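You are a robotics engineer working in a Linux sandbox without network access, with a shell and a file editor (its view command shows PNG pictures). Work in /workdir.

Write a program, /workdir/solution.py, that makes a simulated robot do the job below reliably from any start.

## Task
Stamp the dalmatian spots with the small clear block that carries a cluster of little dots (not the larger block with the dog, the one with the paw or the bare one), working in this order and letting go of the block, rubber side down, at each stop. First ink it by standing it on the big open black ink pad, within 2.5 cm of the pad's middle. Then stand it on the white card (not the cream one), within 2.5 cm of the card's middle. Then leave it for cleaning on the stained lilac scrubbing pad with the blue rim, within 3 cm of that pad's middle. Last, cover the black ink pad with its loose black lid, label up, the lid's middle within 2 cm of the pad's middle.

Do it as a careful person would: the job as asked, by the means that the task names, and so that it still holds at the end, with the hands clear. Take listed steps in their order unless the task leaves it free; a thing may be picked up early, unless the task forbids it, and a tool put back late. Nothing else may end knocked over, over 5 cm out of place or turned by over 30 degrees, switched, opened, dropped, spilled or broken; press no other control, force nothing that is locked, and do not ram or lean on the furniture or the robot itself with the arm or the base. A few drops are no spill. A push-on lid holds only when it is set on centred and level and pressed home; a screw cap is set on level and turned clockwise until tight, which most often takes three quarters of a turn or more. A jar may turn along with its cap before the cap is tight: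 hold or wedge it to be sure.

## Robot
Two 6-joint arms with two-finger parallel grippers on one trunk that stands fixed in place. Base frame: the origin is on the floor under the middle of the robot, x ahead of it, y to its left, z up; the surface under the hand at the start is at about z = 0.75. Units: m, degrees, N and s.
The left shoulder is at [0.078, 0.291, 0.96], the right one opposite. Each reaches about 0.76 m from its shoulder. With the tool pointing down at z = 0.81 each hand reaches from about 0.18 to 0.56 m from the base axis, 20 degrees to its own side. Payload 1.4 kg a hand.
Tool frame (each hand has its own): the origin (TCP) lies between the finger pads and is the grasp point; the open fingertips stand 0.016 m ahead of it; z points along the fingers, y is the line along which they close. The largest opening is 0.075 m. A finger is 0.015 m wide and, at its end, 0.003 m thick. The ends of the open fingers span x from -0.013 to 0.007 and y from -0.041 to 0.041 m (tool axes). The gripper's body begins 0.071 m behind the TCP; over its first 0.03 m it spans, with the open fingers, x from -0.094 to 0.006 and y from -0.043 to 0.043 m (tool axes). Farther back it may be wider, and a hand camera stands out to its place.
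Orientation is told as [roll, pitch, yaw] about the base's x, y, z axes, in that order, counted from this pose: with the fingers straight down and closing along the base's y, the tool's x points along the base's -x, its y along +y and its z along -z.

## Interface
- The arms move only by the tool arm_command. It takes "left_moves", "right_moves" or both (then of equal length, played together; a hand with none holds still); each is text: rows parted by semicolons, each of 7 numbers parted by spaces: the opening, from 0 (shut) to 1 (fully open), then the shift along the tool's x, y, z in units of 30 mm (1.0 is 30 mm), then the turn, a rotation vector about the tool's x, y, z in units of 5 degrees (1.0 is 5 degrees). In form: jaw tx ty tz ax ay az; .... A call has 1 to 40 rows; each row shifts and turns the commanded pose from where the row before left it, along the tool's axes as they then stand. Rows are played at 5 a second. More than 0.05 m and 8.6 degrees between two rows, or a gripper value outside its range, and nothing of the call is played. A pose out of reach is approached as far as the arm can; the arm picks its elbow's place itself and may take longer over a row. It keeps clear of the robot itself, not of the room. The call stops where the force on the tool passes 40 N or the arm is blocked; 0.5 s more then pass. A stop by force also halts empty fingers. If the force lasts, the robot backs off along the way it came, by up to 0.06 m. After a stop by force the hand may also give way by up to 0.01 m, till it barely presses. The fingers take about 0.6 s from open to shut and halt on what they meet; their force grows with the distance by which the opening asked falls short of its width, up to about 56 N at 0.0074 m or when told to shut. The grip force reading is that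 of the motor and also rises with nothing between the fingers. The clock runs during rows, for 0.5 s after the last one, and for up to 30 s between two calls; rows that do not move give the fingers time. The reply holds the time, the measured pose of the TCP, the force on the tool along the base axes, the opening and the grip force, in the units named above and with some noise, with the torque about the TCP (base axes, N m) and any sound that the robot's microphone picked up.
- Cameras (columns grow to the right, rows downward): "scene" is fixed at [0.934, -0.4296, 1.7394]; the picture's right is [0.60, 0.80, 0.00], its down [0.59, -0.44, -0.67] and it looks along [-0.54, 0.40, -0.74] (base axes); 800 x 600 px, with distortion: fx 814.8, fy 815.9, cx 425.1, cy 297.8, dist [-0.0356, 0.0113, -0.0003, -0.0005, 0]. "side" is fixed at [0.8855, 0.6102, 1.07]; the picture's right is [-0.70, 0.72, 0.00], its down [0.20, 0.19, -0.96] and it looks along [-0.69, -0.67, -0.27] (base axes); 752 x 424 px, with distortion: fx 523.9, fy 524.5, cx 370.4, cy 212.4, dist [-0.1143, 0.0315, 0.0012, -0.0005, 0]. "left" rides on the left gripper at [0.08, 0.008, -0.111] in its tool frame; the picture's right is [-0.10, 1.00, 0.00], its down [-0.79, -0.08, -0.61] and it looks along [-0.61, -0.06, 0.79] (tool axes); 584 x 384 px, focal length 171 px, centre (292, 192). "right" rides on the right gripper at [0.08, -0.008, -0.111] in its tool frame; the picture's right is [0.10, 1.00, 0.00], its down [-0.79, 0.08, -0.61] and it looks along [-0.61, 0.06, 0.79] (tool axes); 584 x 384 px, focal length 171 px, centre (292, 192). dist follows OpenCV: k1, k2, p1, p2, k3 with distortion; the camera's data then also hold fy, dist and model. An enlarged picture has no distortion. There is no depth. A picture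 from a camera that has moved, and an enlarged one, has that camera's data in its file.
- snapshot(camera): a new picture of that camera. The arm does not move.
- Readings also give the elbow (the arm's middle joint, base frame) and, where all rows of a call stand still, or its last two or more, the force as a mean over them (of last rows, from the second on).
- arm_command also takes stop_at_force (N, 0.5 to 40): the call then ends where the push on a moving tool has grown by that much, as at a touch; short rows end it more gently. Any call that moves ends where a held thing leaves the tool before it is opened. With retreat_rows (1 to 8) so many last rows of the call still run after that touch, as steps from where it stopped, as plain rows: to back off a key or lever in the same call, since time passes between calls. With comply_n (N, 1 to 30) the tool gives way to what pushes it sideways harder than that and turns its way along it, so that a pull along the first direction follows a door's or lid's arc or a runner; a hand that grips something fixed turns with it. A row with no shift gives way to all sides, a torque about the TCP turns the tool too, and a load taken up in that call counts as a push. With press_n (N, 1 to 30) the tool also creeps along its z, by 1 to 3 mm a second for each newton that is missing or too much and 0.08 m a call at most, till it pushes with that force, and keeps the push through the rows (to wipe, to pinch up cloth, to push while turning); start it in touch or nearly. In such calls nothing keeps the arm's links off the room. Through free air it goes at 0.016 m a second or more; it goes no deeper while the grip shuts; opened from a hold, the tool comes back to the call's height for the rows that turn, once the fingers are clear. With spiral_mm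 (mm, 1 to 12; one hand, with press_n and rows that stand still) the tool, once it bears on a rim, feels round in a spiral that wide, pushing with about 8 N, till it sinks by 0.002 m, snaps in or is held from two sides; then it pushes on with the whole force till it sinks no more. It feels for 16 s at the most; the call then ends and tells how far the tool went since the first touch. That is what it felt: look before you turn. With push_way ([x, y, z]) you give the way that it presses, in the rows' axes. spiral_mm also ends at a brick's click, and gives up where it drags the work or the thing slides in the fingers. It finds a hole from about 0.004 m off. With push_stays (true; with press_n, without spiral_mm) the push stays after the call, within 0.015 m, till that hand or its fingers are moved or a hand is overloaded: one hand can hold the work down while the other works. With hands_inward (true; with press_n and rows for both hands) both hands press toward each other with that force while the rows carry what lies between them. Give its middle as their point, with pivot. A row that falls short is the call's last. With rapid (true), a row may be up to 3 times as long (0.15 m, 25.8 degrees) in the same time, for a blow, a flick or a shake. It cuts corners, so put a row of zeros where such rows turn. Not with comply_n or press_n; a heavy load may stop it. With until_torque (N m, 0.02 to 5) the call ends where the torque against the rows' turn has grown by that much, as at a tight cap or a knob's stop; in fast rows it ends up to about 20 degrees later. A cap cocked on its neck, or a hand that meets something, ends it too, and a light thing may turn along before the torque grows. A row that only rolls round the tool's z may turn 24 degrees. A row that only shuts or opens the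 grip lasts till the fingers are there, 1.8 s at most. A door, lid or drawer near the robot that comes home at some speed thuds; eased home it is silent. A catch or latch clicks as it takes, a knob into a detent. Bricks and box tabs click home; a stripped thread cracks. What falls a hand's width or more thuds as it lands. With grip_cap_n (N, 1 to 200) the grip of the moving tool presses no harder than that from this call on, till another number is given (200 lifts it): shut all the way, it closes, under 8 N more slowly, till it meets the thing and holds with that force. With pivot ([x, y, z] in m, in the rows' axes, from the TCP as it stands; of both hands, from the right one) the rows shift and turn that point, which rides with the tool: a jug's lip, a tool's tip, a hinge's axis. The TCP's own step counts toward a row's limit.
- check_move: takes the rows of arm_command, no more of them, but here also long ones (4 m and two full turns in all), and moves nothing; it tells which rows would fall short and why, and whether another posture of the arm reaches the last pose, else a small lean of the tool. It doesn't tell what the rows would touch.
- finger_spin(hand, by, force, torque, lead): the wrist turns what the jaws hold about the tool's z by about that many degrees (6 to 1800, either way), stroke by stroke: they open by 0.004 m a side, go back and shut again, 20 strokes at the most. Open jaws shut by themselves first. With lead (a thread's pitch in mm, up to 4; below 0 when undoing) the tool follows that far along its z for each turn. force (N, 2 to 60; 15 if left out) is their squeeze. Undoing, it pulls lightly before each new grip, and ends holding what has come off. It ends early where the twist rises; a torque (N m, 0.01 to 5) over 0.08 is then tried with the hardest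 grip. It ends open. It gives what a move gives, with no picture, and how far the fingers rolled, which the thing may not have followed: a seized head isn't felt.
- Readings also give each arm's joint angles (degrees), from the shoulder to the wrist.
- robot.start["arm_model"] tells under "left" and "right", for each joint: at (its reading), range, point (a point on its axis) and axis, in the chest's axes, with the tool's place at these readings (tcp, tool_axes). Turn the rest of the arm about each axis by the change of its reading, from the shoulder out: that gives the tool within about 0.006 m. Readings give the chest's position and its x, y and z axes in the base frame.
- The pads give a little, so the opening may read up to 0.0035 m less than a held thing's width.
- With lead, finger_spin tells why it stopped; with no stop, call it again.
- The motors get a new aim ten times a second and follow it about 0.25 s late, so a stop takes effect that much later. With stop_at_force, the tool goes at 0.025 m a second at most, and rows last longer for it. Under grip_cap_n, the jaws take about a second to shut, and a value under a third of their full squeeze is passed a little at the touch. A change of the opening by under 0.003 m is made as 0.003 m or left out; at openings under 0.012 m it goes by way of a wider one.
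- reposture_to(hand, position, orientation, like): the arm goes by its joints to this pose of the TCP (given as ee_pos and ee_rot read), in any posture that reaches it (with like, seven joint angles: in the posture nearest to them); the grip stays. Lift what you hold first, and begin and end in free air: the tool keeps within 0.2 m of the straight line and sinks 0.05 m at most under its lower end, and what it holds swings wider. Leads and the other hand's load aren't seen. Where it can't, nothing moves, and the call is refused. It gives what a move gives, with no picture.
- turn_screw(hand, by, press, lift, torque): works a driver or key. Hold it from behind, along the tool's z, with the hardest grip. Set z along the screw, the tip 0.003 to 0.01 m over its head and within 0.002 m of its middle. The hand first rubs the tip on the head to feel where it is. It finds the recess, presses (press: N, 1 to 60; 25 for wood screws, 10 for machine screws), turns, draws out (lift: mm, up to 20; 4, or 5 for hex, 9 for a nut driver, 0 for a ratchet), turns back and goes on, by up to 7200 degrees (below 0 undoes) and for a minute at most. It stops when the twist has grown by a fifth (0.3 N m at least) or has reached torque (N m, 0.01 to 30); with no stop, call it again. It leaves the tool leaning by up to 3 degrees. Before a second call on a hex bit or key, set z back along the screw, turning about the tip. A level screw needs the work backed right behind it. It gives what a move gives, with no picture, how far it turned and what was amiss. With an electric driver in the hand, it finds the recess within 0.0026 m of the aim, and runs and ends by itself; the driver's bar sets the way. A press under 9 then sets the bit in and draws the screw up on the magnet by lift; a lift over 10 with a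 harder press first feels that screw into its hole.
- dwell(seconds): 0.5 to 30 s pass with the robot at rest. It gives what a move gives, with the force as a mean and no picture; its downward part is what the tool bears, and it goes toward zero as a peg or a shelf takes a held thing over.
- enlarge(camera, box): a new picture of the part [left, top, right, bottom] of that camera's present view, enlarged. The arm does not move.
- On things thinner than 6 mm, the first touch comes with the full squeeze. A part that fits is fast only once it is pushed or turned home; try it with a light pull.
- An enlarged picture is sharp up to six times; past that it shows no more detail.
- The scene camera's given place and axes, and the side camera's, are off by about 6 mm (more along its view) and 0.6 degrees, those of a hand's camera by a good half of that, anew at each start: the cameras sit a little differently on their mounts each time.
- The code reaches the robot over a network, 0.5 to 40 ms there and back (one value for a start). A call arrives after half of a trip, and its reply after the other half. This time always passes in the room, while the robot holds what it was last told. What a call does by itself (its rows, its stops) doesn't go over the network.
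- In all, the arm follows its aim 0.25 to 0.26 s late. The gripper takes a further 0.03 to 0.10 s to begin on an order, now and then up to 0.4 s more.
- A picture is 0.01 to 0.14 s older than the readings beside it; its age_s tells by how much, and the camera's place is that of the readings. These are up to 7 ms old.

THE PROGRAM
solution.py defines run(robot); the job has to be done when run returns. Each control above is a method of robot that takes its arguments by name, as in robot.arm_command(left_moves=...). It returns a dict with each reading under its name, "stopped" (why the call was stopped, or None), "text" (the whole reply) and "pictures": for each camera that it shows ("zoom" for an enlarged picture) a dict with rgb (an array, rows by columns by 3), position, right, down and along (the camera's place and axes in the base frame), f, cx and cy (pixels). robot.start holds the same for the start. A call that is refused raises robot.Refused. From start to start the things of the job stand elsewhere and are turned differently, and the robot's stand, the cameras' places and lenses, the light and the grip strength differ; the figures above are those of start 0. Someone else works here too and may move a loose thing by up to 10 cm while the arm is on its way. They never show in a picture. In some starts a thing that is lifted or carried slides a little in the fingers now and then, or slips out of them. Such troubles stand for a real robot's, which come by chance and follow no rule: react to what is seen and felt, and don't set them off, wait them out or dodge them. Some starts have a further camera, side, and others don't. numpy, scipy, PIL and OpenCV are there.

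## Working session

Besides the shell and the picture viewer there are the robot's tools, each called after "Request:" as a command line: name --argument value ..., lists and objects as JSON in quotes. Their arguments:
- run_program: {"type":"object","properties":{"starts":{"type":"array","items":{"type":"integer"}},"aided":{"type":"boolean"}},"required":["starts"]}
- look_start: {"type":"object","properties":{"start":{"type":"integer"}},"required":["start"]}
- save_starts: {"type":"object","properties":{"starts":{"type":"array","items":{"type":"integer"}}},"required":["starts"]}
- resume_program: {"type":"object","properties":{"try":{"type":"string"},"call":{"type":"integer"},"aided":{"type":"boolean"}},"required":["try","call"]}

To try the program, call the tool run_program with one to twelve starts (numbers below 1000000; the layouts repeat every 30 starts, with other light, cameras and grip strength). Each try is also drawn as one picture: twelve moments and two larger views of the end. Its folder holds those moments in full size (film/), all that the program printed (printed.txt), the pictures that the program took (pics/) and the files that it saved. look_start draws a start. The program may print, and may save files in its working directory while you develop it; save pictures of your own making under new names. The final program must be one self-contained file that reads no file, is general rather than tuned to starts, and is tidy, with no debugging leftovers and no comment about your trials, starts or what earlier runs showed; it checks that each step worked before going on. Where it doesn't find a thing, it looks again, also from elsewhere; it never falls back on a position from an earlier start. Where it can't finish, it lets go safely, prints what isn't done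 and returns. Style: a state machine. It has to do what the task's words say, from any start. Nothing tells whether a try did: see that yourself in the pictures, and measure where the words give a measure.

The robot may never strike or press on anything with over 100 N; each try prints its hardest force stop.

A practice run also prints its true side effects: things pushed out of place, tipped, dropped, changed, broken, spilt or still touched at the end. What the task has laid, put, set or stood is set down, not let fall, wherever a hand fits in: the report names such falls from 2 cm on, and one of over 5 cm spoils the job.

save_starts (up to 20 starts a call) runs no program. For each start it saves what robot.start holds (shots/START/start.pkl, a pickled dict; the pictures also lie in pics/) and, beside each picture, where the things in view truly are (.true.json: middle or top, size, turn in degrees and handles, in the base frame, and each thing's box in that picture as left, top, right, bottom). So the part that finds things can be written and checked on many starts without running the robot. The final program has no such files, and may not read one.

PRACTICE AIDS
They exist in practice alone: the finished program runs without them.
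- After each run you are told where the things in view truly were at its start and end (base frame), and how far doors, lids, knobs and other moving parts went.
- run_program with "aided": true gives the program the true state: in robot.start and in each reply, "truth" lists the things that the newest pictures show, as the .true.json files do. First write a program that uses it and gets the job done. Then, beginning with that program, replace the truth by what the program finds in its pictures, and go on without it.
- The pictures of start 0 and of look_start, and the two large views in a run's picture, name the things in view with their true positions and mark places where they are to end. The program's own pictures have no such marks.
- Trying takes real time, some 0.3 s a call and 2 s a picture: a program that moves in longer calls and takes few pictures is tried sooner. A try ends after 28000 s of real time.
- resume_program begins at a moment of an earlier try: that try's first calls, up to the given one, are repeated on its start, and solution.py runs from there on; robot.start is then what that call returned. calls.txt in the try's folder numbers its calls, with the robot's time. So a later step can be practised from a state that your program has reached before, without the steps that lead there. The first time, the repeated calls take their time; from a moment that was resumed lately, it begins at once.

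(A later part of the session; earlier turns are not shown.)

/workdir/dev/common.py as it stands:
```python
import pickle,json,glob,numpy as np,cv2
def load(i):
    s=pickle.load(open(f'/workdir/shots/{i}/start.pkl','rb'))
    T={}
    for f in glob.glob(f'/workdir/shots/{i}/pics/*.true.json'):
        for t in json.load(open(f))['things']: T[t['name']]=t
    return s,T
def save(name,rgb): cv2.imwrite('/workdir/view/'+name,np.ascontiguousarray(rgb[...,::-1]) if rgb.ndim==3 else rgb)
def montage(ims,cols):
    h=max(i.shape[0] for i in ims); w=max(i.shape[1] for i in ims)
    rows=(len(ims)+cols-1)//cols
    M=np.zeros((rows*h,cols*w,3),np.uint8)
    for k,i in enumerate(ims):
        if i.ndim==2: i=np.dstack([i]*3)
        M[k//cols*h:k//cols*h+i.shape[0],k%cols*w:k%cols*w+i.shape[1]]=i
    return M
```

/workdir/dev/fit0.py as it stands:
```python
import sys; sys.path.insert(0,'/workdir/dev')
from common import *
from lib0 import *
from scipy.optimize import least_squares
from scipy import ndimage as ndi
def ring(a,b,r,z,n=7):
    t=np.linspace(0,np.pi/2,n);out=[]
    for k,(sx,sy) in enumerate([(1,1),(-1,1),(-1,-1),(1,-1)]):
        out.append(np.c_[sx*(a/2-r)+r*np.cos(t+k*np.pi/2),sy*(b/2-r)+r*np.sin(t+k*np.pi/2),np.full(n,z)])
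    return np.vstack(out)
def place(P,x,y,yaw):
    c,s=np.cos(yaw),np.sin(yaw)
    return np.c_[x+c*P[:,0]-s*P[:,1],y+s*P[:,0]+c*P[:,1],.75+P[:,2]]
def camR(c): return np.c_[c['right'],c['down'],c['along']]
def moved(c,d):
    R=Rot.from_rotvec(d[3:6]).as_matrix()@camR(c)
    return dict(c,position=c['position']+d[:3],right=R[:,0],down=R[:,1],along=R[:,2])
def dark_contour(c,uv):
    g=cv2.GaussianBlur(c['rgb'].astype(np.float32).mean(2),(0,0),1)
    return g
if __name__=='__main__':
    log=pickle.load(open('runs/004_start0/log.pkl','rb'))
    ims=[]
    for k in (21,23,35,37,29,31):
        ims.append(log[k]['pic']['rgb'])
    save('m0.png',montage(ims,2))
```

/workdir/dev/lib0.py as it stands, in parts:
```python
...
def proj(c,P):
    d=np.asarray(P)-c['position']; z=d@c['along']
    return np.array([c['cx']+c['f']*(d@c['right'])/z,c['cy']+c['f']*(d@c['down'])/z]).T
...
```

Request:
run_program --starts '[1,3,6,8,10,12,14,19]' --aided true

```text
start 1: the program ran to its end; ended at 59 s after 58 calls; force stops 0; side effects: none; picture: runs/005_start1/film.png
truly, at the start (base frame, m): small acrylic block middle [0.505, -0.048, 0.762], turned -75.0 degrees; black ink pad middle [0.402, 0.035, 0.757], turned -25.0 degrees; white card scrap middle [0.533, 0.11, 0.75], its own corners [[0.491, 0.165, 0.75], [0.491, 0.057, 0.75], [0.575, 0.056, 0.75], [0.575, 0.164, 0.75]], 100% lying open; stamp scrubbing pad middle [0.352, 0.267, 0.757], turned 10.0 degrees; black ink pad lid middle [0.33, -0.291, 0.755], turned -90.0 degrees; bowl stamp middle [0.594, -0.315, 0.756], turned -90.0 degrees; stamp case lid middle [0.619, -0.315, 0.766], turned to -0.0 degrees (shut 0.0, open 178.0); dog stamp middle [0.622, -0.002, 0.769], turned -90.0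 degrees; bone stamp middle [0.64, -0.273, 0.756], turned -90.0 degrees; stamp case middle [0.617, -0.315, 0.754], turned -90.0 degrees; large acrylic block middle [0.623, -0.003, 0.758], turned 90.0 degrees; heart stamp middle [0.638, -0.355, 0.756], turned -90.0 degrees; mister pump head middle [0.6, -0.475, 0.861], slid to -0.0 (shut 0.0, open 0.005); stamp cleaner mister middle [0.6, -0.475, 0.799], turned -90.0 degrees
truly, at the end (base frame, m): small acrylic block middle [0.505, -0.048, 0.762], turned -75.0 degrees; black ink pad middle [0.402, 0.035, 0.757], turned -25.0 degrees; white card scrap middle [0.533, 0.11, 0.75], its own corners [[0.491, 0.165, 0.75], [0.491, 0.057, 0.75], [0.575, 0.056, 0.75], [0.575, 0.164, 0.75]], 100% lying open; stamp scrubbing pad middle [0.352, 0.267, 0.757], turned 10.0 degrees; black ink pad lid middle [0.33, -0.291, 0.755], turned -90.0 degrees; stamping platform lid middle [0.495, 0.54, 0.764], turned to -0.3 degrees (shut 0.0, open 180.0); mister pump head middle [0.6, -0.475, 0.861], slid to -0.0 (shut 0.0, open 0.005); stamping platform middle [0.499, 0.54, 0.759], turned -90.0 degrees; bowl stamp middle [0.594, -0.315, 0.756], turned -90.0 degrees; stamp cleaner mister middle [0.6, -0.475, 0.799], turned -90.0 degrees; stamp case lid middle [0.619, -0.315, 0.766], turned to -0.0 degrees (shut 0.0, open 178.0); heat tool middle [0.522, -0.6, 0.775], turned -90.0 degrees; stamp case middle [0.617, -0.315, 0.754], turned -90.0 degrees; heart stamp middle [0.638, -0.355, 0.756], turned -90.0 degrees; bone stamp middle [0.64, -0.273, 0.756], turned -90.0 degrees; sponge middle [0.48, -0.695, 0.766]
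truly, parts that move: stamp case lid turns from 0 (shut) to 178 (open) degrees: -0 at the start, -0 to -0 on the way, -0 at the end; mister pump head slides from 0 (shut) to 5 (open) mm: -0 at the start, -0 to -0 on the way, -0 at the end; stamping platform lid turns from 0 (shut) to 180 (open) degrees: -0.3 at the start, -0.3 to -0.3 on the way, -0.3 at the end; heat tool switch slides from 0 (shut) to 14 (open) mm: 0 at the start, 0 to 0 on the way, 0 at the end

start 3: the program ran to its end; ended at 64 s after 59 calls; force stops 0; side effects: none; picture: runs/005_start3/film.png
truly, at the start (base frame, m): small acrylic block middle [0.502, -0.011, 0.762], turned 168.0 degrees; black ink pad middle [0.397, -0.011, 0.757], turned 119.0 degrees; white card scrap middle [0.583, 0.06, 0.75], its own corners [[0.541, 0.115, 0.75], [0.541, 0.007, 0.75], [0.625, 0.006, 0.75], [0.625, 0.114, 0.75]], 100% lying open; stamp scrubbing pad middle [0.317, 0.215, 0.757], turned -152.0 degrees; black ink pad lid middle [0.454, -0.223, 0.755], turned -90.0 degrees; dog stamp middle [0.672, -0.052, 0.769], turned -90.0 degrees; large acrylic block middle [0.673, -0.053, 0.758], turned 90.0 degrees; stamp case lid middle [0.669, -0.365, 0.766], turned to -0.0 degrees (shut 0.0, open 178.0); stamp case middle [0.667, -0.365, 0.754], turned -90.0 degrees
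truly, at the end (base frame, m): small acrylic block middle [0.502, -0.011, 0.762], turned 168.0 degrees; black ink pad middle [0.397, -0.011, 0.757], turned 119.0 degrees; white card scrap middle [0.583, 0.06, 0.75], its own corners [[0.541, 0.115, 0.75], [0.541, 0.007, 0.75], [0.625, 0.006, 0.75], [0.625, 0.114, 0.75]], 100% lying open; stamp scrubbing pad middle [0.317, 0.215, 0.757], turned -152.0 degrees; black ink pad lid middle [0.454, -0.223, 0.755], turned -90.0 degrees; stamping platform lid middle [0.545, 0.49, 0.764], turned to -0.3 degrees (shut 0.0, open 180.0); stamping platform middle [0.549, 0.49, 0.759], turned -90.0 degrees; woof word stamp middle [0.565, 0.485, 0.76], turned 90.0 degrees; mister pump head middle [0.65, -0.525, 0.861], slid to -0.0 (shut 0.0, open 0.005); stamp case lid middle [0.669, -0.365, 0.766], turned to -0.0 degrees (shut 0.0, open 178.0); stamp cleaner mister middle [0.65, -0.525, 0.799], turned -90.0 degrees; stamp case middle [0.667, -0.365, 0.754], turned -90.0 degrees; cream card middle [0.49, 0.68, 0.75], its own corners [[0.45, 0.73, 0.75], [0.457, 0.625, 0.75], [0.531, 0.63, 0.75], [0.523, 0.735, 0.75]], 100% lying open; heat tool switch middle [0.583, -0.651, 0.806], slid to 0.0 (shut 0.0, open 0.014); heat tool middle [0.572, -0.65, 0.775], turned -90.0 degrees
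truly, parts that move: stamp case lid turns from 0 (shut) to 178 (open) degrees: -0 at the start, -0 to -0 on the way, -0 at the end; stamping platform lid turns from 0 (shut) to 180 (open) degrees: -0.3 at the start, -0.3 to -0.3 on the way, -0.3 at the end; mister pump head slides from 0 (shut) to 5 (open) mm: -0 at the start, -0 to -0 on the way, -0 at the end; heat tool switch slides from 0 (shut) to 14 (open) mm: 0 at the start, 0 to 0 on the way, 0 at the end

start 6: the program ran to its end; ended at 59 s after 60 calls; force stops 0; side effects: none; picture: runs/005_start6/film.png
truly, at the start (base frame, m): small acrylic block middle [0.497, 0.01, 0.762], turned 5.0 degrees; black ink pad middle [0.407, -0.043, 0.757], turned -73.0 degrees; white card scrap middle [0.583, 0.16, 0.75], its own corners [[0.541, 0.215, 0.75], [0.541, 0.107, 0.75], [0.625, 0.106, 0.75], [0.625, 0.214, 0.75]], 100% lying open; stamp scrubbing pad middle [0.324, 0.265, 0.757], turned -83.0 degrees; black ink pad lid middle [0.275, -0.26, 0.755], turned -90.0 degrees; dog stamp middle [0.672, 0.048, 0.769], turned -90.0 degrees; large acrylic block middle [0.673, 0.047, 0.758], turned 90.0 degrees; stamping platform lid middle [0.545, 0.59, 0.764], turned to -0.3 degrees (shut 0.0, open 180.0); stamping platform middle [0.549, 0.59, 0.759], turned -90.0 degrees; woof word stamp middle [0.565, 0.585, 0.76], turned 90.0 degrees
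truly, at the end (base frame, m): small acrylic block middle [0.497, 0.01, 0.762], turned 5.0 degrees; black ink pad middle [0.407, -0.043, 0.757], turned -73.0 degrees; white card scrap middle [0.583, 0.16, 0.75], its own corners [[0.541, 0.215, 0.75], [0.541, 0.107, 0.75], [0.625, 0.106, 0.75], [0.625, 0.214, 0.75]], 100% lying open; stamp scrubbing pad middle [0.324, 0.265, 0.757], turned -83.0 degrees; black ink pad lid middle [0.275, -0.26, 0.755], turned -90.0 degrees; mister pump head middle [0.65, -0.425, 0.861], slid to -0.0 (shut 0.0, open 0.005); heat tool switch middle [0.583, -0.551, 0.806], slid to 0.0 (shut 0.0, open 0.014); stamping platform lid middle [0.545, 0.59, 0.764], turned to -0.3 degrees (shut 0.0, open 180.0); heat tool middle [0.572, -0.55, 0.775], turned -90.0 degrees; stamp cleaner mister middle [0.65, -0.425, 0.799], turned -90.0 degrees; stamping platform middle [0.549, 0.59, 0.759], turned -90.0 degrees; bowl stamp middle [0.644, -0.265, 0.756], turned -90.0 degrees; sponge middle [0.53, -0.645, 0.766]; stamp case lid middle [0.669, -0.265, 0.766], turned to -0.0 degrees (shut 0.0, open 178.0); stamp case middle [0.667, -0.265, 0.754], turned -90.0 degrees; heart stamp middle [0.688, -0.305, 0.756], turned -90.0 degrees
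truly, parts that move: stamping platform lid turns from 0 (shut) to 180 (open) degrees: -0.3 at the start, -0.3 to -0.3 on the way, -0.3 at the end; mister pump head slides from 0 (shut) to 5 (open) mm: -0 at the start, -0 to -0 on the way, -0 at the end; heat tool switch slides from 0 (shut) to 14 (open) mm: 0 at the start, 0 to 0 on the way, 0 at the end; stamp case lid turns from 0 (shut) to 178 (open) degrees: -0 at the start, -0 to -0 on the way, -0 at the end

start 8: the program ran to its end; ended at 60 s after 61 calls; force stops 0; side effects: none; picture: runs/005_start8/film.png
truly, at the start (base frame, m): small acrylic block middle [0.515, -0.013, 0.762], turned -162.0 degrees; black ink pad middle [0.504, -0.112, 0.757], turned -107.0 degrees; white card scrap middle [0.583, 0.11, 0.75], its own corners [[0.541, 0.165, 0.75], [0.541, 0.057, 0.75], [0.625, 0.056, 0.75], [0.625, 0.164, 0.75]], 100% lying open; stamp scrubbing pad middle [0.303, 0.177, 0.757], turned -88.0 degrees; black ink pad lid middle [0.316, -0.129, 0.755], turned -90.0 degrees; dog stamp middle [0.672, -0.002, 0.769], turned -90.0 degrees; large acrylic block middle [0.673, -0.003, 0.758], turned 90.0 degrees; bowl stamp middle [0.644, -0.315, 0.756], turned -90.0 degrees; stamp case lid middle [0.669, -0.315, 0.766], turned to -0.0 degrees (shut 0.0, open 178.0); bone stamp middle [0.69, -0.273, 0.756], turned -90.0 degrees; stamp case middle [0.667, -0.315, 0.754], turned -90.0 degrees; heart stamp middle [0.688, -0.355, 0.756], turned -90.0 degrees; mister pump head middle [0.65, -0.475, 0.861], slid to -0.0 (shut 0.0, open 0.005)
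truly, at the end (base frame, m): small acrylic block middle [0.515, -0.013, 0.762], turned -162.0 degrees; black ink pad middle [0.504, -0.112, 0.757], turned -107.0 degrees; white card scrap middle [0.583, 0.11, 0.75], its own corners [[0.541, 0.165, 0.75], [0.541, 0.057, 0.75], [0.625, 0.056, 0.75], [0.625, 0.164, 0.75]], 100% lying open; stamp scrubbing pad middle [0.303, 0.177, 0.757], turned -88.0 degrees; black ink pad lid middle [0.316, -0.129, 0.755], turned -90.0 degrees; stamping platform lid middle [0.545, 0.54, 0.764], turned to -0.3 degrees (shut 0.0, open 180.0); stamping platform middle [0.549, 0.54, 0.759], turned -90.0 degrees; bowl stamp middle [0.644, -0.315, 0.756], turned -90.0 degrees; stamp cleaner mister middle [0.65, -0.475, 0.799], turned -90.0 degrees; heat tool middle [0.572, -0.6, 0.775], turned -90.0 degrees; stamp case lid middle [0.669, -0.315, 0.766], turned to -0.0 degrees (shut 0.0, open 178.0); stamp case middle [0.667, -0.315, 0.754], turned -90.0 degrees; heart stamp middle [0.688, -0.355, 0.756], turned -90.0 degrees
truly, parts that move: stamp case lid turns from 0 (shut) to 178 (open) degrees: -0 at the start, -0 to -0 on the way, -0 at the end; mister pump head slides from 0 (shut) to 5 (open) mm: -0 at the start, -0 to -0 on the way, -0 at the end; stamping platform lid turns from 0 (shut) to 180 (open) degrees: -0.3 at the start, -0.3 to -0.3 on the way, -0.3 at the end; heat tool switch slides from 0 (shut) to 14 (open) mm: 0 at the start, 0 to 0 on the way, 0 at the end

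start 10: the program ran to its end; ended at 53 s after 59 calls; force stops 0; side effects: none; picture: runs/005_start10/film.png
truly, at the start (base frame, m): small acrylic block middle [0.478, 0.048, 0.762], turned -113.0 degrees; black ink pad middle [0.366, -0.047, 0.757], turned 177.0 degrees; white card scrap middle [0.533, 0.16, 0.75], its own corners [[0.491, 0.215, 0.75], [0.491, 0.107, 0.75], [0.575, 0.106, 0.75], [0.575, 0.214, 0.75]], 100% lying open; stamp scrubbing pad middle [0.212, 0.315, 0.757], turned 26.0 degrees; black ink pad lid middle [0.323, -0.147, 0.755], turned -90.0 degrees; dog stamp middle [0.622, 0.048, 0.769], turned -90.0 degrees; large acrylic block middle [0.623, 0.047, 0.758], turned 90.0 degrees
truly, at the end (base frame, m): small acrylic block middle [0.478, 0.048, 0.762], turned -113.0 degrees; black ink pad middle [0.287, -0.017, 0.757], turned 177.0 degrees; white card scrap middle [0.533, 0.16, 0.75], its own corners [[0.491, 0.215, 0.75], [0.491, 0.107, 0.75], [0.575, 0.106, 0.75], [0.575, 0.214, 0.75]], 100% lying open; stamp scrubbing pad middle [0.212, 0.315, 0.757], turned 26.0 degrees; black ink pad lid middle [0.323, -0.147, 0.755], turned -90.0 degrees; mister pump head middle [0.6, -0.425, 0.861], slid to -0.0 (shut 0.0, open 0.005); heat tool switch middle [0.533, -0.551, 0.806], slid to 0.0 (shut 0.0, open 0.014); stamp cleaner mister middle [0.6, -0.425, 0.799], turned -90.0 degrees; heat tool middle [0.522, -0.55, 0.775], turned -90.0 degrees; stamping platform lid middle [0.495, 0.59, 0.764], turned to -0.3 degrees (shut 0.0, open 180.0); stamping platform middle [0.499, 0.59, 0.759], turned -90.0 degrees; woof word stamp middle [0.515, 0.585, 0.76], turned 90.0 degrees; stamp case lid middle [0.619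, -0.265, 0.766], turned to -0.0 degrees (shut 0.0, open 178.0); sponge middle [0.48, -0.645, 0.766]; stamp case middle [0.617, -0.265, 0.754], turned -90.0 degrees; heart stamp middle [0.638, -0.305, 0.756], turned -90.0 degrees
truly, parts that move: stamping platform lid turns from 0 (shut) to 180 (open) degrees: -0.3 at the start, -0.3 to -0.3 on the way, -0.3 at the end; mister pump head slides from 0 (shut) to 5 (open) mm: -0 at the start, -0 to -0 on the way, -0 at the end; heat tool switch slides from 0 (shut) to 14 (open) mm: 0 at the start, 0 to 0 on the way, 0 at the end; stamp case lid turns from 0 (shut) to 178 (open) degrees: -0 at the start, -0 to -0 on the way, -0 at the end

start 12: the program ran to its end; ended at 59 s after 60 calls; force stops 0; side effects: none; picture: runs/005_start12/film.png
truly, at the start (base frame, m): small acrylic block middle [0.571, 0.115, 0.762], turned 136.0 degrees; black ink pad middle [0.518, 0.06, 0.757], turned -49.0 degrees; white card scrap middle [0.546, 0.208, 0.75], its own corners [[0.478, 0.217, 0.75], [0.554, 0.14, 0.75], [0.614, 0.199, 0.75], [0.538, 0.276, 0.75]], 100% lying open; stamp scrubbing pad middle [0.288, 0.079, 0.757], turned 66.0 degrees; black ink pad lid middle [0.546, -0.291, 0.755], turned -45.0 degrees; stamping platform lid middle [0.215, 0.484, 0.764], turned to -0.3 degrees (shut 0.0, open 180.0); stamping platform middle [0.218, 0.487, 0.759], turned -45.0 degrees; woof word stamp middle [0.233, 0.495, 0.76], turned 135.0 degrees
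truly, at the end (base frame, m): small acrylic block middle [0.571, 0.115, 0.762], turned 136.0 degrees; black ink pad middle [0.518, 0.06, 0.757], turned -49.0 degrees; white card scrap middle [0.546, 0.208, 0.75], its own corners [[0.478, 0.217, 0.75], [0.554, 0.14, 0.75], [0.614, 0.199, 0.75], [0.538, 0.276, 0.75]], 100% lying open; stamp scrubbing pad middle [0.288, 0.079, 0.757], turned 66.0 degrees; black ink pad lid middle [0.546, -0.291, 0.755], turned -45.0 degrees; stamping platform lid middle [0.215, 0.484, 0.764], turned to -0.3 degrees (shut 0.0, open 180.0); woof word stamp middle [0.233, 0.495, 0.76], turned 135.0 degrees; stamping platform middle [0.218, 0.487, 0.759], turned -45.0 degrees; kraft card offcut middle [0.399, 0.555, 0.75], its own corners [[0.375, 0.588, 0.75], [0.384, 0.518, 0.75], [0.423, 0.523, 0.75], [0.415, 0.592, 0.75]], 100% lying open; red ink pad lid middle [0.552, 0.545, 0.768], turned -28.0 degrees; red ink pad middle [0.552, 0.545, 0.76], turned -28.0 degrees; red card offcut middle [0.406, 0.675, 0.75], its own corners [[0.359, 0.677, 0.75], [0.443, 0.644, 0.75], [0.454, 0.674, 0.75], [0.37, 0.706, 0.75]], 100% lying open; cream card middle [0.042, 0.58, 0.75], its own corners [[-0.022, 0.586, 0.75], [0.058, 0.517, 0.75], [0.106, 0.573, 0.75], [0.027, 0.642, 0.75]], 100% lying open; blue ink pad lid middle [0.623, 0.508, 0.768], turned -56.0 degrees; blue ink pad middle [0.623, 0.508, 0.76], turned -56.0 degrees; brown ink pad lid middle [0.679, 0.413, 0.768], turned -12.0 degrees
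truly, parts that move: stamping platform lid turns from 0 (shut) to 180 (open) degrees: -0.3 at the start, -0.3 to -0.3 on the way, -0.3 at the end; stamp case lid turns from 0 (shut) to 178 (open) degrees: -0 at the start, -0 to -0 on the way, -0 at the end

start 14: the program ran to its end; ended at 68 s after 60 calls; force stops 0; side effects: none; picture: runs/005_start14/film.png
truly, at the start (base frame, m): small acrylic block middle [0.527, -0.028, 0.762], turned 50.0 degrees; black ink pad middle [0.4, -0.091, 0.757], turned -40.0 degrees; white card scrap middle [0.533, 0.061, 0.75], its own corners [[0.491, 0.115, 0.75], [0.491, 0.007, 0.75], [0.575, 0.006, 0.75], [0.575, 0.114, 0.75]], 100% lying open; stamp scrubbing pad middle [0.367, 0.219, 0.757], turned -166.0 degrees; black ink pad lid middle [0.322, -0.33, 0.755], turned -90.0 degrees; bowl stamp middle [0.594, -0.365, 0.756], turned -90.0 degrees; dog stamp middle [0.622, -0.051, 0.769], turned -90.0 degrees; large acrylic block middle [0.623, -0.053, 0.758], turned 90.0 degrees; stamp case lid middle [0.619, -0.365, 0.766], turned to -0.0 degrees (shut 0.0, open 178.0); bone stamp middle [0.64, -0.323, 0.756], turned -90.0 degrees; stamp case middle [0.617, -0.365, 0.754], turned -90.0 degrees; heart stamp middle [0.638, -0.405, 0.756], turned -90.0 degrees; stamping platform lid middle [0.495, 0.49, 0.764], turned to -0.3 degrees (shut 0.0, open 180.0); woof word stamp middle [0.515, 0.485, 0.76], turned 90.0 degrees; stamping platform middle [0.499, 0.49, 0.759], turned -90.0 degrees; mister pump head middle [0.6, -0.525, 0.861], slid to -0.0 (shut 0.0, open 0.005)
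truly, at the end (base frame, m): small acrylic block middle [0.527, -0.028, 0.762], turned 50.0 degrees; black ink pad middle [0.345, -0.015, 0.757], turned -39.0 degrees; white card scrap middle [0.533, 0.061, 0.75], its own corners [[0.491, 0.115, 0.75], [0.491, 0.007, 0.75], [0.575, 0.006, 0.75], [0.575, 0.114, 0.75]], 100% lying open; stamp scrubbing pad middle [0.367, 0.219, 0.757], turned -166.0 degrees; black ink pad lid middle [0.322, -0.33, 0.755], turned -90.0 degrees; stamping platform lid middle [0.495, 0.49, 0.764], turned to -0.3 degrees (shut 0.0, open 180.0); stamping platform middle [0.499, 0.49, 0.759], turned -90.0 degrees; woof word stamp middle [0.515, 0.485, 0.76], turned 90.0 degrees; mister pump head middle [0.6, -0.525, 0.861], slid to -0.0 (shut 0.0, open 0.005); bowl stamp middle [0.594, -0.365, 0.756], turned -90.0 degrees; stamp case lid middle [0.619, -0.365, 0.766], turned to -0.0 degrees (shut 0.0, open 178.0); stamp cleaner mister middle [0.6, -0.525, 0.799], turned -90.0 degrees; stamp case middle [0.617, -0.365, 0.754], turned -90.0 degrees; bone stamp middle [0.64, -0.323, 0.756], turned -90.0 degrees; heart stamp middle [0.638, -0.405, 0.756], turned -90.0 degrees; heat tool switch middle [0.533, -0.651, 0.806], slid to 0.0 (shut 0.0, open 0.014)
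truly, parts that move: stamp case lid turns from 0 (shut) to 178 (open) degrees: -0 at the start, -0 to -0 on the way, -0 at the end; stamping platform lid turns from 0 (shut) to 180 (open) degrees: -0.3 at the start, -0.3 to -0.3 on the way, -0.3 at the end; mister pump head slides from 0 (shut) to 5 (open) mm: -0 at the start, -0 to -0 on the way, -0 at the end; heat tool switch slides from 0 (shut) to 14 (open) mm: 0 at the start, 0 to 0 on the way, 0 at the end

start 19: the program ran to its end; ended at 64 s after 60 calls; force stops 0; side effects: none; picture: runs/005_start19/film.png
truly, at the start (base frame, m): small acrylic block middle [0.524, -0.017, 0.762], turned -129.0 degrees; black ink pad middle [0.405, -0.008, 0.757], turned -94.0 degrees; white card scrap middle [0.533, 0.11, 0.75], its own corners [[0.491, 0.165, 0.75], [0.491, 0.057, 0.75], [0.575, 0.056, 0.75], [0.575, 0.164, 0.75]], 100% lying open; stamp scrubbing pad middle [0.376, 0.272, 0.757], turned 31.0 degrees; black ink pad lid middle [0.245, -0.242, 0.755], turned -90.0 degrees; dog stamp middle [0.622, -0.002, 0.769], turned -90.0 degrees; large acrylic block middle [0.623, -0.003, 0.758], turned 90.0 degrees; bowl stamp middle [0.594, -0.315, 0.756], turned -90.0 degrees; stamp case lid middle [0.619, -0.315, 0.766], turned to -0.0 degrees (shut 0.0, open 178.0); bone stamp middle [0.64, -0.273, 0.756], turned -90.0 degrees; stamp case middle [0.617, -0.315, 0.754], turned -90.0 degrees; stamping platform lid middle [0.495, 0.54, 0.764], turned to -0.3 degrees (shut 0.0, open 180.0); woof word stamp middle [0.515, 0.535, 0.76], turned 90.0 degrees; stamping platform middle [0.499, 0.54, 0.759], turned -90.0 degrees; brown ink pad lid middle [0.772, 0.162, 0.768], turned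 -57.0 degrees; brown ink pad middle [0.772, 0.162, 0.76], turned -57.0 degrees
truly, at the end (base frame, m): small acrylic block middle [0.524, -0.017, 0.762], turned -129.0 degrees; black ink pad middle [0.405, -0.008, 0.757], turned -94.0 degrees; white card scrap middle [0.533, 0.11, 0.75], its own corners [[0.491, 0.165, 0.75], [0.491, 0.057, 0.75], [0.575, 0.056, 0.75], [0.575, 0.164, 0.75]], 100% lying open; stamp scrubbing pad middle [0.376, 0.272, 0.757], turned 31.0 degrees; black ink pad lid middle [0.245, -0.242, 0.755], turned -90.0 degrees; stamping platform lid middle [0.495, 0.54, 0.764], turned to -0.3 degrees (shut 0.0, open 180.0); mister pump head middle [0.6, -0.475, 0.861], slid to -0.0 (shut 0.0, open 0.005); stamping platform middle [0.499, 0.54, 0.759], turned -90.0 degrees; woof word stamp middle [0.515, 0.535, 0.76], turned 90.0 degrees; bowl stamp middle [0.594, -0.315, 0.756], turned -90.0 degrees; stamp cleaner mister middle [0.6, -0.475, 0.799], turned -90.0 degrees; heat tool switch middle [0.533, -0.601, 0.806], slid to 0.0 (shut 0.0, open 0.014); stamp case lid middle [0.619, -0.315, 0.766], turned to -0.0 degrees (shut 0.0, open 178.0); heat tool middle [0.522, -0.6, 0.775], turned -90.0 degrees; stamp case middle [0.617, -0.315, 0.754], turned -90.0 degrees; heart stamp middle [0.638, -0.355, 0.756], turned -90.0 degrees
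truly, parts that move: stamp case lid turns from 0 (shut) to 178 (open) degrees: -0 at the start, -0 to -0 on the way, -0 at the end; stamping platform lid turns from 0 (shut) to 180 (open) degrees: -0.3 at the start, -0.3 to -0.3 on the way, -0.3 at the end; mister pump head slides from 0 (shut) to 5 (open) mm: -0 at the start, -0 to -0 on the way, -0 at the end; heat tool switch slides from 0 (shut) to 14 (open) mm: 0 at the start, 0 to 0 on the way, 0 at the end
```

```bash
cd /workdir
cat > dev/fing.py <<'E'
import sys; sys.path.insert(0,"/workdir/dev")
from fit0 import *
out=[]
for h in ('left','right'):
    acc=[]
    for n in (1,3,6,8,10,12,14,19):
        log=pickle.load(open(f'runs/005_start{n}/log.pkl','rb'))
        for l in log:
            if l['tag']=='fingers' and l['side']==h:
                c=l['pic'];g=c['rgb'].mean(2)
                acc.append(cv2.Canny(cv2.GaussianBlur(g,(0,0),1).astype(np.uint8),40,90))
                print(n,h,(l['R'].T@(c['position']-l['p'])*1e3).round(1),c['f'],c['cx'],c['cy'],l['w']) if n<4 else 0
    im=(255*(c['rgb']/255)**.5).astype(np.uint8);out.append(im.copy())
    im=im//2;im[np.max(acc,0)>0]=255,255,0;out.append(im)
save('m0.png',montage(out,2))
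E
python3 dev/fing.py
```

```text
1 left [  80.5    8.2 -109.7] 555.2 292.0 169.3 0.075
1 left [  80.7    8.3 -109.7] 555.2 292.0 169.3 0.075
3 left [  80.4    8.  -110. ] 555.2 292.0 169.3 0.0749
3 left [  80.1    8.  -109.8] 555.2 292.0 169.3 0.0749
1 right [  80.    -7.4 -111.5] 555.2 292.0 169.3 0.075
1 right [  79.7   -7.3 -111.8] 555.2 292.0 169.3 0.075
3 right [  80.1   -8.6 -111.4] 555.2 292.0 169.3 0.0749
3 right [  80.    -8.4 -111.6] 555.2 292.0 169.3 0.0749
```

View /workdir/view/m0.png

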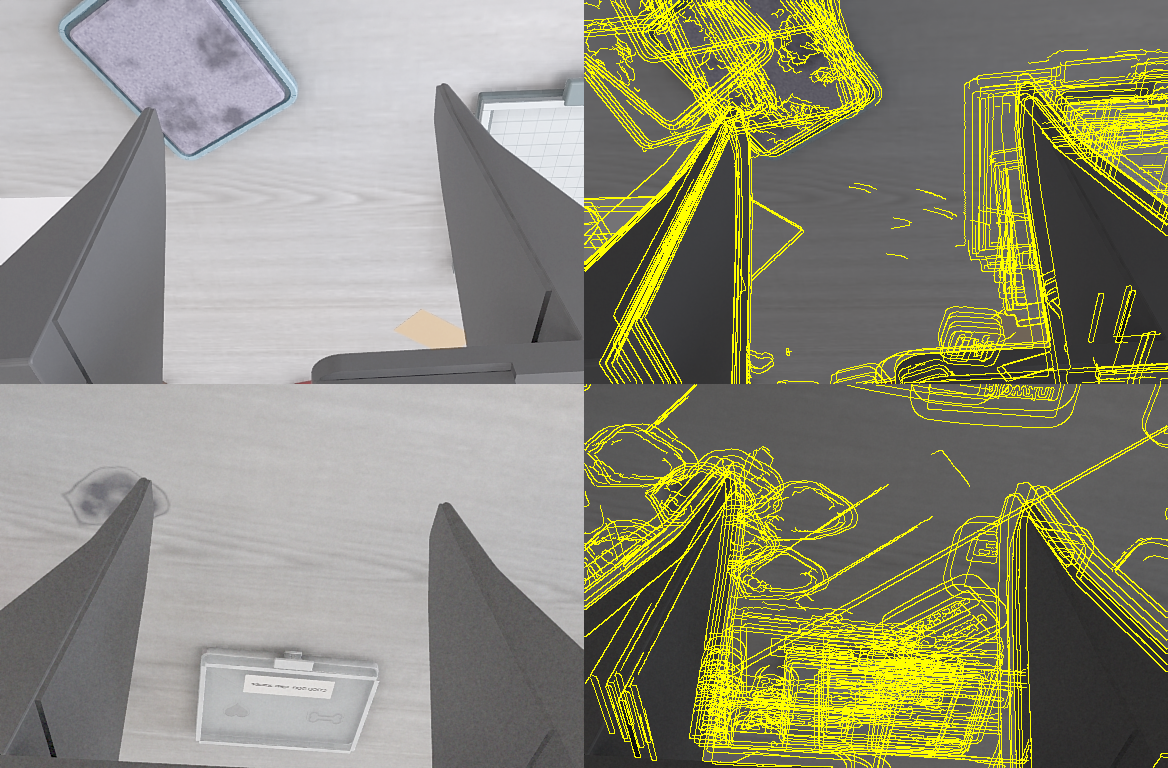

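```bash
cd /workdir && cat > dev/fing2.py <<'E'
import sys; sys.path.insert(0,"/workdir/dev")
from fit0 import *
log=pickle.load(open('runs/005_start19/log.pkl','rb'))
l=[l for l in log if l['tag']=='fingers' and l['side']=='right'][0];c=l['pic']
g=cv2.GaussianBlur(c['rgb'].mean(2),(0,0),1);th=(g[330,40]+g[50,300])/2
m=(g<th).astype(np.uint8);m=cv2.morphologyEx(m,cv2.MORPH_OPEN,np.ones((3,3)))
cs=max(cv2.findContours(m,cv2.RETR_EXTERNAL,cv2.CHAIN_APPROX_NONE)[0],key=len)
pl=cv2.approxPolyDP(cs,1.0,True)[:,0]+.5
C=l['R'].T@(c['position']-l['p']);Rc=l['R'].T@camR(c)
for u,v in pl:
    d=Rc@[(u-c['cx'])/c['f'],(v-c['cy'])/c['f'],1]
    y=np.sign(u-292)*.0375
    print(u,v,'on y',((C+d*(y-C[1])/d[1])*1e3).round(1),'on x=0',((C+d*(0-C[0])/d[0])*1e3).round(1),'on z=16',((C+d*(.016-C[2])/d[2])*1e3).round(1))
E
python3 dev/fing2.py
```

```text
150.5 96.5 on y [  2.6 -37.5  15.8] on x=0 [  0.  -38.5  20.2] on z=16 [  2.5 -37.5  16. ]
146.5 94.5 on y [  5.7 -37.5  11.6] on x=0 [  0.  -39.8  21. ] on z=16 [  3.  -38.6  16. ]
140.5 94.5 on y [  9.1 -37.5   5.7] on x=0 [  0.  -41.3  20.8] on z=16 [  2.9 -40.1  16. ]
134.5 97.5 on y [ 11.6 -37.5   0. ] on x=0 [  0.  -42.5  19. ] on z=16 [  1.8 -41.8  16. ]
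131.5 92.5 on y [ 14.1 -37.5  -2.1] on x=0 [  0.  -43.9  21.4] on z=16 [  3.3 -42.4  16. ]
122.5 89.5 on y [ 18.7 -37.5  -8.8] on x=0 [  0.  -46.6  22.6] on z=16 [  3.9 -44.7  16. ]
119.5 91.5 on y [ 19.5 -37.5 -11.1] on x=0 [  0.  -47.1  21.4] on z=16 [  3.3 -45.5  16. ]
114.5 90.5 on y [ 21.6 -37.5 -14.4] on x=0 [  0.  -48.5  21.7] on z=16 [  3.4 -46.8  16. ]
105.5 92.5 on y [ 24.4 -37.5 -20. ] on x=0 [  0.  -50.6  20.3] on z=16 [  2.6 -49.2  16. ]
103.5 94.5 on y [ 24.7 -37.5 -21.3] on x=0 [  0.  -50.8  19.2] on z=16 [  1.9 -49.8  16. ]
94.5 95.5 on y [ 27.3 -37.5 -26.1] on x=0 [  0.  -53.   18.3] on z=16 [  1.4 -52.2  16. ]
87.5 100.5 on y [ 28.5 -37.5 -29.8] on x=0 [  0.  -54.   15.5] on z=16 [ -0.3 -54.2  16. ]
86.5 103.5 on y [ 28.3 -37.5 -30.5] on x=0 [  0.  -53.8  14. ] on z=16 [ -1.3 -54.6  16. ]
89.5 107.5 on y [ 26.8 -37.5 -29.4] on x=0 [  0.  -52.5  12.2] on z=16 [ -2.5 -53.9  16. ]
94.5 110.5 on y [ 24.8 -37.5 -27.2] on x=0 [  0.  -50.9  11. ] on z=16 [ -3.3 -52.7  16. ]
94.5 112.5 on y [ 24.5 -37.5 -27.3] on x=0 [  0.  -50.7  10. ] on z=16 [ -3.9 -52.8  16. ]
86.5 112.5 on y [ 26.9 -37.5 -31.1] on x=0 [  0.  -52.6   9.7] on z=16 [ -4.1 -54.9  16. ]
82.5 116.5 on y [ 27.4 -37.5 -33.2] on x=0 [  0.  -53.    7.8] on z=16 [ -5.5 -56.2  16. ]
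82.5 121.5 on y [ 26.6 -37.5 -33.5] on x=0 [  0.  -52.4   5.5] on z=16 [ -7.1 -56.4  16. ]
87.5 126.5 on y [ 24.4 -37.5 -31.6] on x=0 [  0.  -50.6   3.5] on z=16 [ -8.6 -55.2  16. ]
91.5 128.5 on y [ 22.8 -37.5 -29.9] on x=0 [  0.  -49.4   2.8] on z=16 [ -9.2 -54.2  16. ]
96.5 128.5 on y [ 21.2 -37.5 -27.4] on x=0 [  0.  -48.2   3. ] on z=16 [ -9.1 -52.8  16. ]
98.5 122.5 on y [ 21.5 -37.5 -26. ] on x=0 [  0.  -48.5   5.7] on z=16 [ -7.  -52.1  16. ]
105.5 120.5 on y [ 19.4 -37.5 -22. ] on x=0 [  0.  -47.1   6.8] on z=16 [ -6.2 -50.1  16. ]
108.5 123.5 on y [ 17.8 -37.5 -20.5] on x=0 [  0.  -46.    5.6] on z=16 [ -7.1 -49.4  16. ]
110.5 131.5 on y [ 15.5 -37.5 -19.8] on x=0 [  0.  -44.6   2.2] on z=16 [ -9.7 -49.1  16. ]
97.5 148.5 on y [ 17.4 -37.5 -28.3] on x=0 [  0.  -45.8  -5.2] on z=16 [-15.9 -53.3  16. ]
86.5 159.5 on y [ 19.4 -37.5 -34.4] on x=0 [  0.  -47.   -9.6] on z=16 [-20.1 -56.9  16. ]
0.5 226.5 on y [ 31.4 -37.5 -63.7] on x=0 [  0.  -56.8 -32.7] on z=16 [-49.4 -87.2  16. ]
0.5 383.5 on y [ 13.7 -37.5 -73.2] on x=0 [  0.  -43.7 -65.3] on z=16 [-140.4 -106.8   16. ]
216.5 383.5 on y [-522.3  -37.5  251.1] on x=0 [  0.  -11.7 -63.4] on z=16 [-131.9  -18.2   16. ]
200.5 381.5 on y [-288.5  -37.5  111.2] on x=0 [  0.  -14.2 -63.2] on z=16 [-131.   -24.8   16. ]
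119.5 377.5 on y [-46.  -37.5 -35.5] on x=0 [  0.  -26.6 -63.3] on z=16 [-131.3  -57.6   16. ]
117.5 375.5 on y [-43.5 -37.5 -36.5] on x=0 [  0.  -27.  -62.9] on z=16 [-129.9  -58.3   16. ]
145.5 202.5 on y [-22.3 -37.5   2. ] on x=0 [  0.  -31.  -22.8] on z=16 [-34.9 -41.2  16. ]
151.5 136.5 on y [ -8.8 -37.5  13.9] on x=0 [  0.  -34.5   1.4] on z=16 [-10.3 -38.   16. ]
153.5 131.5 on y [ -9.  -37.5  16.6] on x=0 [  0.  -34.5   3.7] on z=16 [ -8.6 -37.4  16. ]
153.5 125.5 on y [ -7.3 -37.5  17.1] on x=0 [  0.  -35.    6.3] on z=16 [ -6.6 -37.2  16. ]
157.5 120.5 on y [ -9.1 -37.5  22.4] on x=0 [  0.  -34.5   8.7] on z=16 [ -4.8 -36.1  16. ]
157.5 116.5 on y [ -7.9 -37.5  22.7] on x=0 [  0.  -34.8  10.6] on z=16 [ -3.5 -36.   16. ]
151.5 108.5 on y [ -1.2 -37.5  16.1] on x=0 [  0.  -37.1  14.2] on z=16 [ -1.2 -37.5  16. ]
```

```bash
cd /workdir && cat > dev/fing2.py <<'E'
import sys; sys.path.insert(0,"/workdir/dev")
from fit0 import *
for n,h in ((12,'right'),(6,'left')):
  log=pickle.load(open(f'runs/005_start{n}/log.pkl','rb'))
  l=[l for l in log if l['tag']=='fingers' and l['side']==h][0];c=l['pic']
  g=cv2.GaussianBlur(c['rgb'].mean(2),(0,0),1);th=g[330,40]*.6+g[200,300]*.4
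  m=(g<th).astype(np.uint8);m=cv2.morphologyEx(m,cv2.MORPH_OPEN,np.ones((3,3)));m[340:]=0
  C=l['R'].T@(c['position']-l['p']);Rc=l['R'].T@camR(c);print(C)
  for cs in sorted(cv2.findContours(m,cv2.RETR_EXTERNAL,cv2.CHAIN_APPROX_NONE)[0],key=cv2.contourArea)[-2:]:
    pl=cv2.approxPolyDP(cs,1.0,True)[:,0]+.5
    if len(pl)>16: print('messy');continue
    for u,v in pl:
      d=Rc@[(u-c['cx'])/c['f'],(v-c['cy'])/c['f'],1]
      y=np.sign(u-292)*.0375
      print(u,v,'y',((C+d*(y-C[1])/d[1])*1e3).round(1),'x',((C+d*(0.003-C[0])/d[0])*1e3).round(1),'z',((C+d*(.016-C[2])/d[2])*1e3).round(1))
E
python3 dev/fing2.py
```

```text
[ 0.0814 -0.0075 -0.1117]
messy
messy
[ 0.0803  0.0083 -0.1099]
143.5 118.5 y [  6.8 -37.5  11.8] x [  3.  -39.9  18.2] z [  4.3 -39.1  16. ]
135.5 117.5 y [ 10.4 -37.5   6.8] x [  3.  -42.3  19.1] z [  4.9 -41.1  16. ]
131.5 121.5 y [ 11.3 -37.5   3.6] x [  3.  -43.   17.2] z [  3.7 -42.5  16. ]
90.5 178.5 y [ 16.6 -37.5 -25.1] x [  3.  -47.3  -7. ] z [-14.3 -59.7  16. ]
66.5 202.5 y [ 20.  -37.5 -36.1] x [  3.  -50.4 -15.3] z [-22.6 -69.8  16. ]
38.5 227.5 y [ 23.5 -37.5 -46.1] x [  3.  -54.  -23.1] z [-31.8 -82.1  16. ]
24.5 242.5 y [ 24.7 -37.5 -50.6] x [  3.  -55.4 -27.5] z [-37.7 -89.   16. ]
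0.5 262.5 y [ 27.1 -37.5 -56.9] x [  3.  -58.3 -32.8] z [ -45.9 -100.5   16. ]
0.5 339.5 y [ 19.8 -37.5 -64.2] x [  3.  -50.2 -51.5] z [ -86.5 -118.    16. ]
150.5 339.5 y [-32.  -37.5 -27.8] x [  3.  -23.2 -53.4] z [-91.9 -61.9  16. ]
154.5 234.5 y [-18.2 -37.5  -5.3] x [  3.  -27.6 -27.8] z [-38.3 -46.8  16. ]
153.5 150.5 y [ -3.5 -37.5  11.9] x [  3.  -34.    2.5] z [ -6.3 -39.   16. ]
messy
```

```bash
cd /workdir && cat > dev/fing3.py <<'E'
import sys; sys.path.insert(0,"/workdir/dev")
from fit0 import *
# half outline of the finger at +y: inner edge from root to tip, then outer edge
V=np.array([[-32,37.5,-28],[-18,37.5,-5],[-4.5,37.5,12],[3,38.5,16],[3,41,16],[3,47,-7],[3,50.4,-15.3],[3,58,-33]])*1e-3
cases=[]
for n in (1,3,6,8,10,12,14,19):
  log=pickle.load(open(f'runs/005_start{n}/log.pkl','rb'))
  for h in ('left','right'):
    L=[l for l in log if l.get('cam')==h and l['pic']['f']<172]
    G=np.array([l['pic']['rgb'].mean(2)/np.percentile(l['pic']['rgb'],70) for l in L])
    g=np.percentile(G,75,axis=0);l=L[0];c=l['pic']
    Z=[l for l in log if l.get('cam')==h and l['tag']=='fingers']
    gz=np.max([l['pic']['rgb'].mean(2)/np.percentile(l['pic']['rgb'],70) for l in Z],0)
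    t=lambda c:dict(position=l['R'].T@(c['position']-l['p']),right=l['R'].T@c['right'],down=l['R'].T@c['down'],along=l['R'].T@c['along'],f=c['f'],cx=c['cx'],cy=c['cy'])
    cases.append((n,h,t(c),cv2.GaussianBlur(g,(0,0),.6),t(Z[0]['pic']),cv2.GaussianBlur(gz,(0,0),1)))
def pts(V):
    out=[];T=[]
    for s in (1,-1):
        W=V*[1,s,1]
        for i in range(len(W)-1):
            n=[6,6,4,3,8,3,6][i]
            for w in (np.arange(n)+.5)/n: out.append(W[i]*(1-w)+W[i+1]*w);T.append((W[i+1]-W[i])*s)
    return np.array(out),np.array(T)
def meas(c,g,V,rng):
    P,T=pts(V);q=proj(c,P);d=proj(c,P+T*.01)-q;d/=np.linalg.norm(d,axis=1)[:,None];N=np.c_[d[:,1],-d[:,0]]
    s=np.arange(-rng,rng+.1,.25);X=q[:,None]+s[None,:,None]*N[:,None]
    pr=ndi.map_coordinates(g,[X[...,1]-.5,X[...,0]-.5],order=1,mode='nearest');gr=pr[:,4:]-pr[:,:-4]
    k=gr.argmax(1);return N,q+(s[0]+.5+.25*k)[:,None]*N,gr.max(1)>.08
D=np.zeros((len(cases),6))
free=[(0,0),(1,0),(2,0),(3,1),(4,1),(5,1),(6,1),(7,1)]
def mk(v):
    W=V.copy()
    for (i,j),x in zip(free,v): W[i,j]+=x
    W[3:5,0]+=v[-1]
    return W
v=np.zeros(len(free)+1)
for it,rng in enumerate((8,5,3,2,2,2)):
    M=[(meas(moved(c,D[k]),g,mk(v),rng),meas(moved(cz,D[k]),gz,mk(v),rng*2.5)) for k,(n,h,c,g,cz,gz) in enumerate(cases)]
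    def f(x):
        P,_=pts(mk(x[:len(v)]));D=x[len(v):].reshape(-1,6);r=[]
        for k,(n,h,c,g,cz,gz) in enumerate(cases):
            for cc,(N,o,ok),sg in zip((c,cz),M[k],(.5,1.2)): r.append((((proj(moved(cc,D[k]),P)-o)*N).sum(1))[ok]/sg)
        return np.r_[np.concatenate(r),(D[:,:3]/.002).ravel(),(D[:,3:]/.003).ravel(),D.mean(0)[:3]/.0002,x[:len(v)]/(.0001 if it<2 else .005)]
    r=least_squares(f,np.r_[v,D.ravel()],loss='soft_l1',x_scale=.001,max_nfev=8);v=r.x[:len(v)];D=r.x[len(v):].reshape(-1,6);print(np.median(abs(r.fun)))
print((mk(v)*1e3).round(1))
for k,cs in enumerate(cases): print(cs[:2],(D[k,:3]*1e3).round(1),np.degrees(D[k,3:]).round(2),((cs[2]['position']+D[k,:3])*1e3).round(1))
ims=[]
for k in (0,3,4,9):
    n,h,c,g,cz,gz=cases[k];im=np.dstack([np.clip(gz*200,0,255).astype(np.uint8)]*3)
    for u in proj(moved(cz,D[k]),pts(mk(v))[0]): cv2.circle(im,(int(u[0]),int(u[1])),1,(255,0,0),-1)
    ims.append(im[60:330])
save('m0.png',montage(ims,2))
pickle.dump({c[:2]:D[k] for k,c in enumerate(cases)},open('dev/mounts.pkl','wb'))
E
python3 dev/fing3.py
```

```text
0.7205980722640363
0.4790063808447038
0.3881955852714254
0.38465047677770076
0.35939312544151614
0.35869616810682053
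[[-38.7  37.5 -28. ]
 [-24.7  37.5  -5. ]
 [-11.   37.5  12. ]
 [  0.1  38.1  16. ]
 [  0.1  41.2  16. ]
 [  3.   42.9  -7. ]
 [  3.   44.5 -15.3]
 [  3.   52.  -33. ]]
(1, 'left') [-5.7 -0.6  3.7] [-0.15  0.13  0.15] [  74.9    7.6 -106. ]
(1, 'right') [-8.3  1.7  1.8] [ 0.08 -0.4   0.01] [  71.6   -5.6 -109.7]
(3, 'left') [-3.1 -1.  -6.1] [-0.02 -0.2   0.04] [  77.3    6.8 -116.1]
(3, 'right') [-2.1  3.3 -2. ] [-0.07 -0.24  0.05] [  78.    -5.3 -113.3]
(6, 'left') [-4.   0.3 -0.3] [ 0.08 -0.05 -0.24] [  76.3    8.6 -110.2]
(6, 'right') [-3.   2.  -3.9] [ 0.05 -0.03 -0.11] [  77.    -6.3 -115.3]
(8, 'left') [ 0.6  1.6 -8. ] [-0.36 -0.    0.05] [  80.7    9.6 -117.8]
(8, 'right') [-9.  -0.5  2.7] [ 0.24 -0.18 -0.1 ] [  71.    -8.6 -108.7]
(10, 'left') [-9.1  0.7 -2.3] [ 0.   -0.03 -0.13] [  71.5    8.5 -111.8]
(10, 'right') [-8.2 -2.3  1.6] [-0.06 -0.29  0.2 ] [  72.4  -11.1 -109.9]
(12, 'left') [-7.6 -2.6  1.2] [-0.1  -0.29  0.03] [  72.7    5.  -108.4]
(12, 'right') [ 0.9 -1.9 -1.8] [0.12 0.23 0.  ] [  82.3   -9.4 -113.5]
(14, 'left') [-5.8  0.4  3.9] [ 0.05 -0.02 -0.07] [  74.7    8.3 -105.8]
(14, 'right') [-4.8 -2.2  0.3] [0.23 0.1  0.06] [  75.6   -9.5 -111. ]
(19, 'left') [-3.8 -1.4 -5. ] [ 0.02 -0.21 -0.14] [  76.7    6.7 -114.8]
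(19, 'right') [-3.4 -1.   1.1] [ 0.02 -0.06  0.03] [  76.4   -8.8 -110.3]
```

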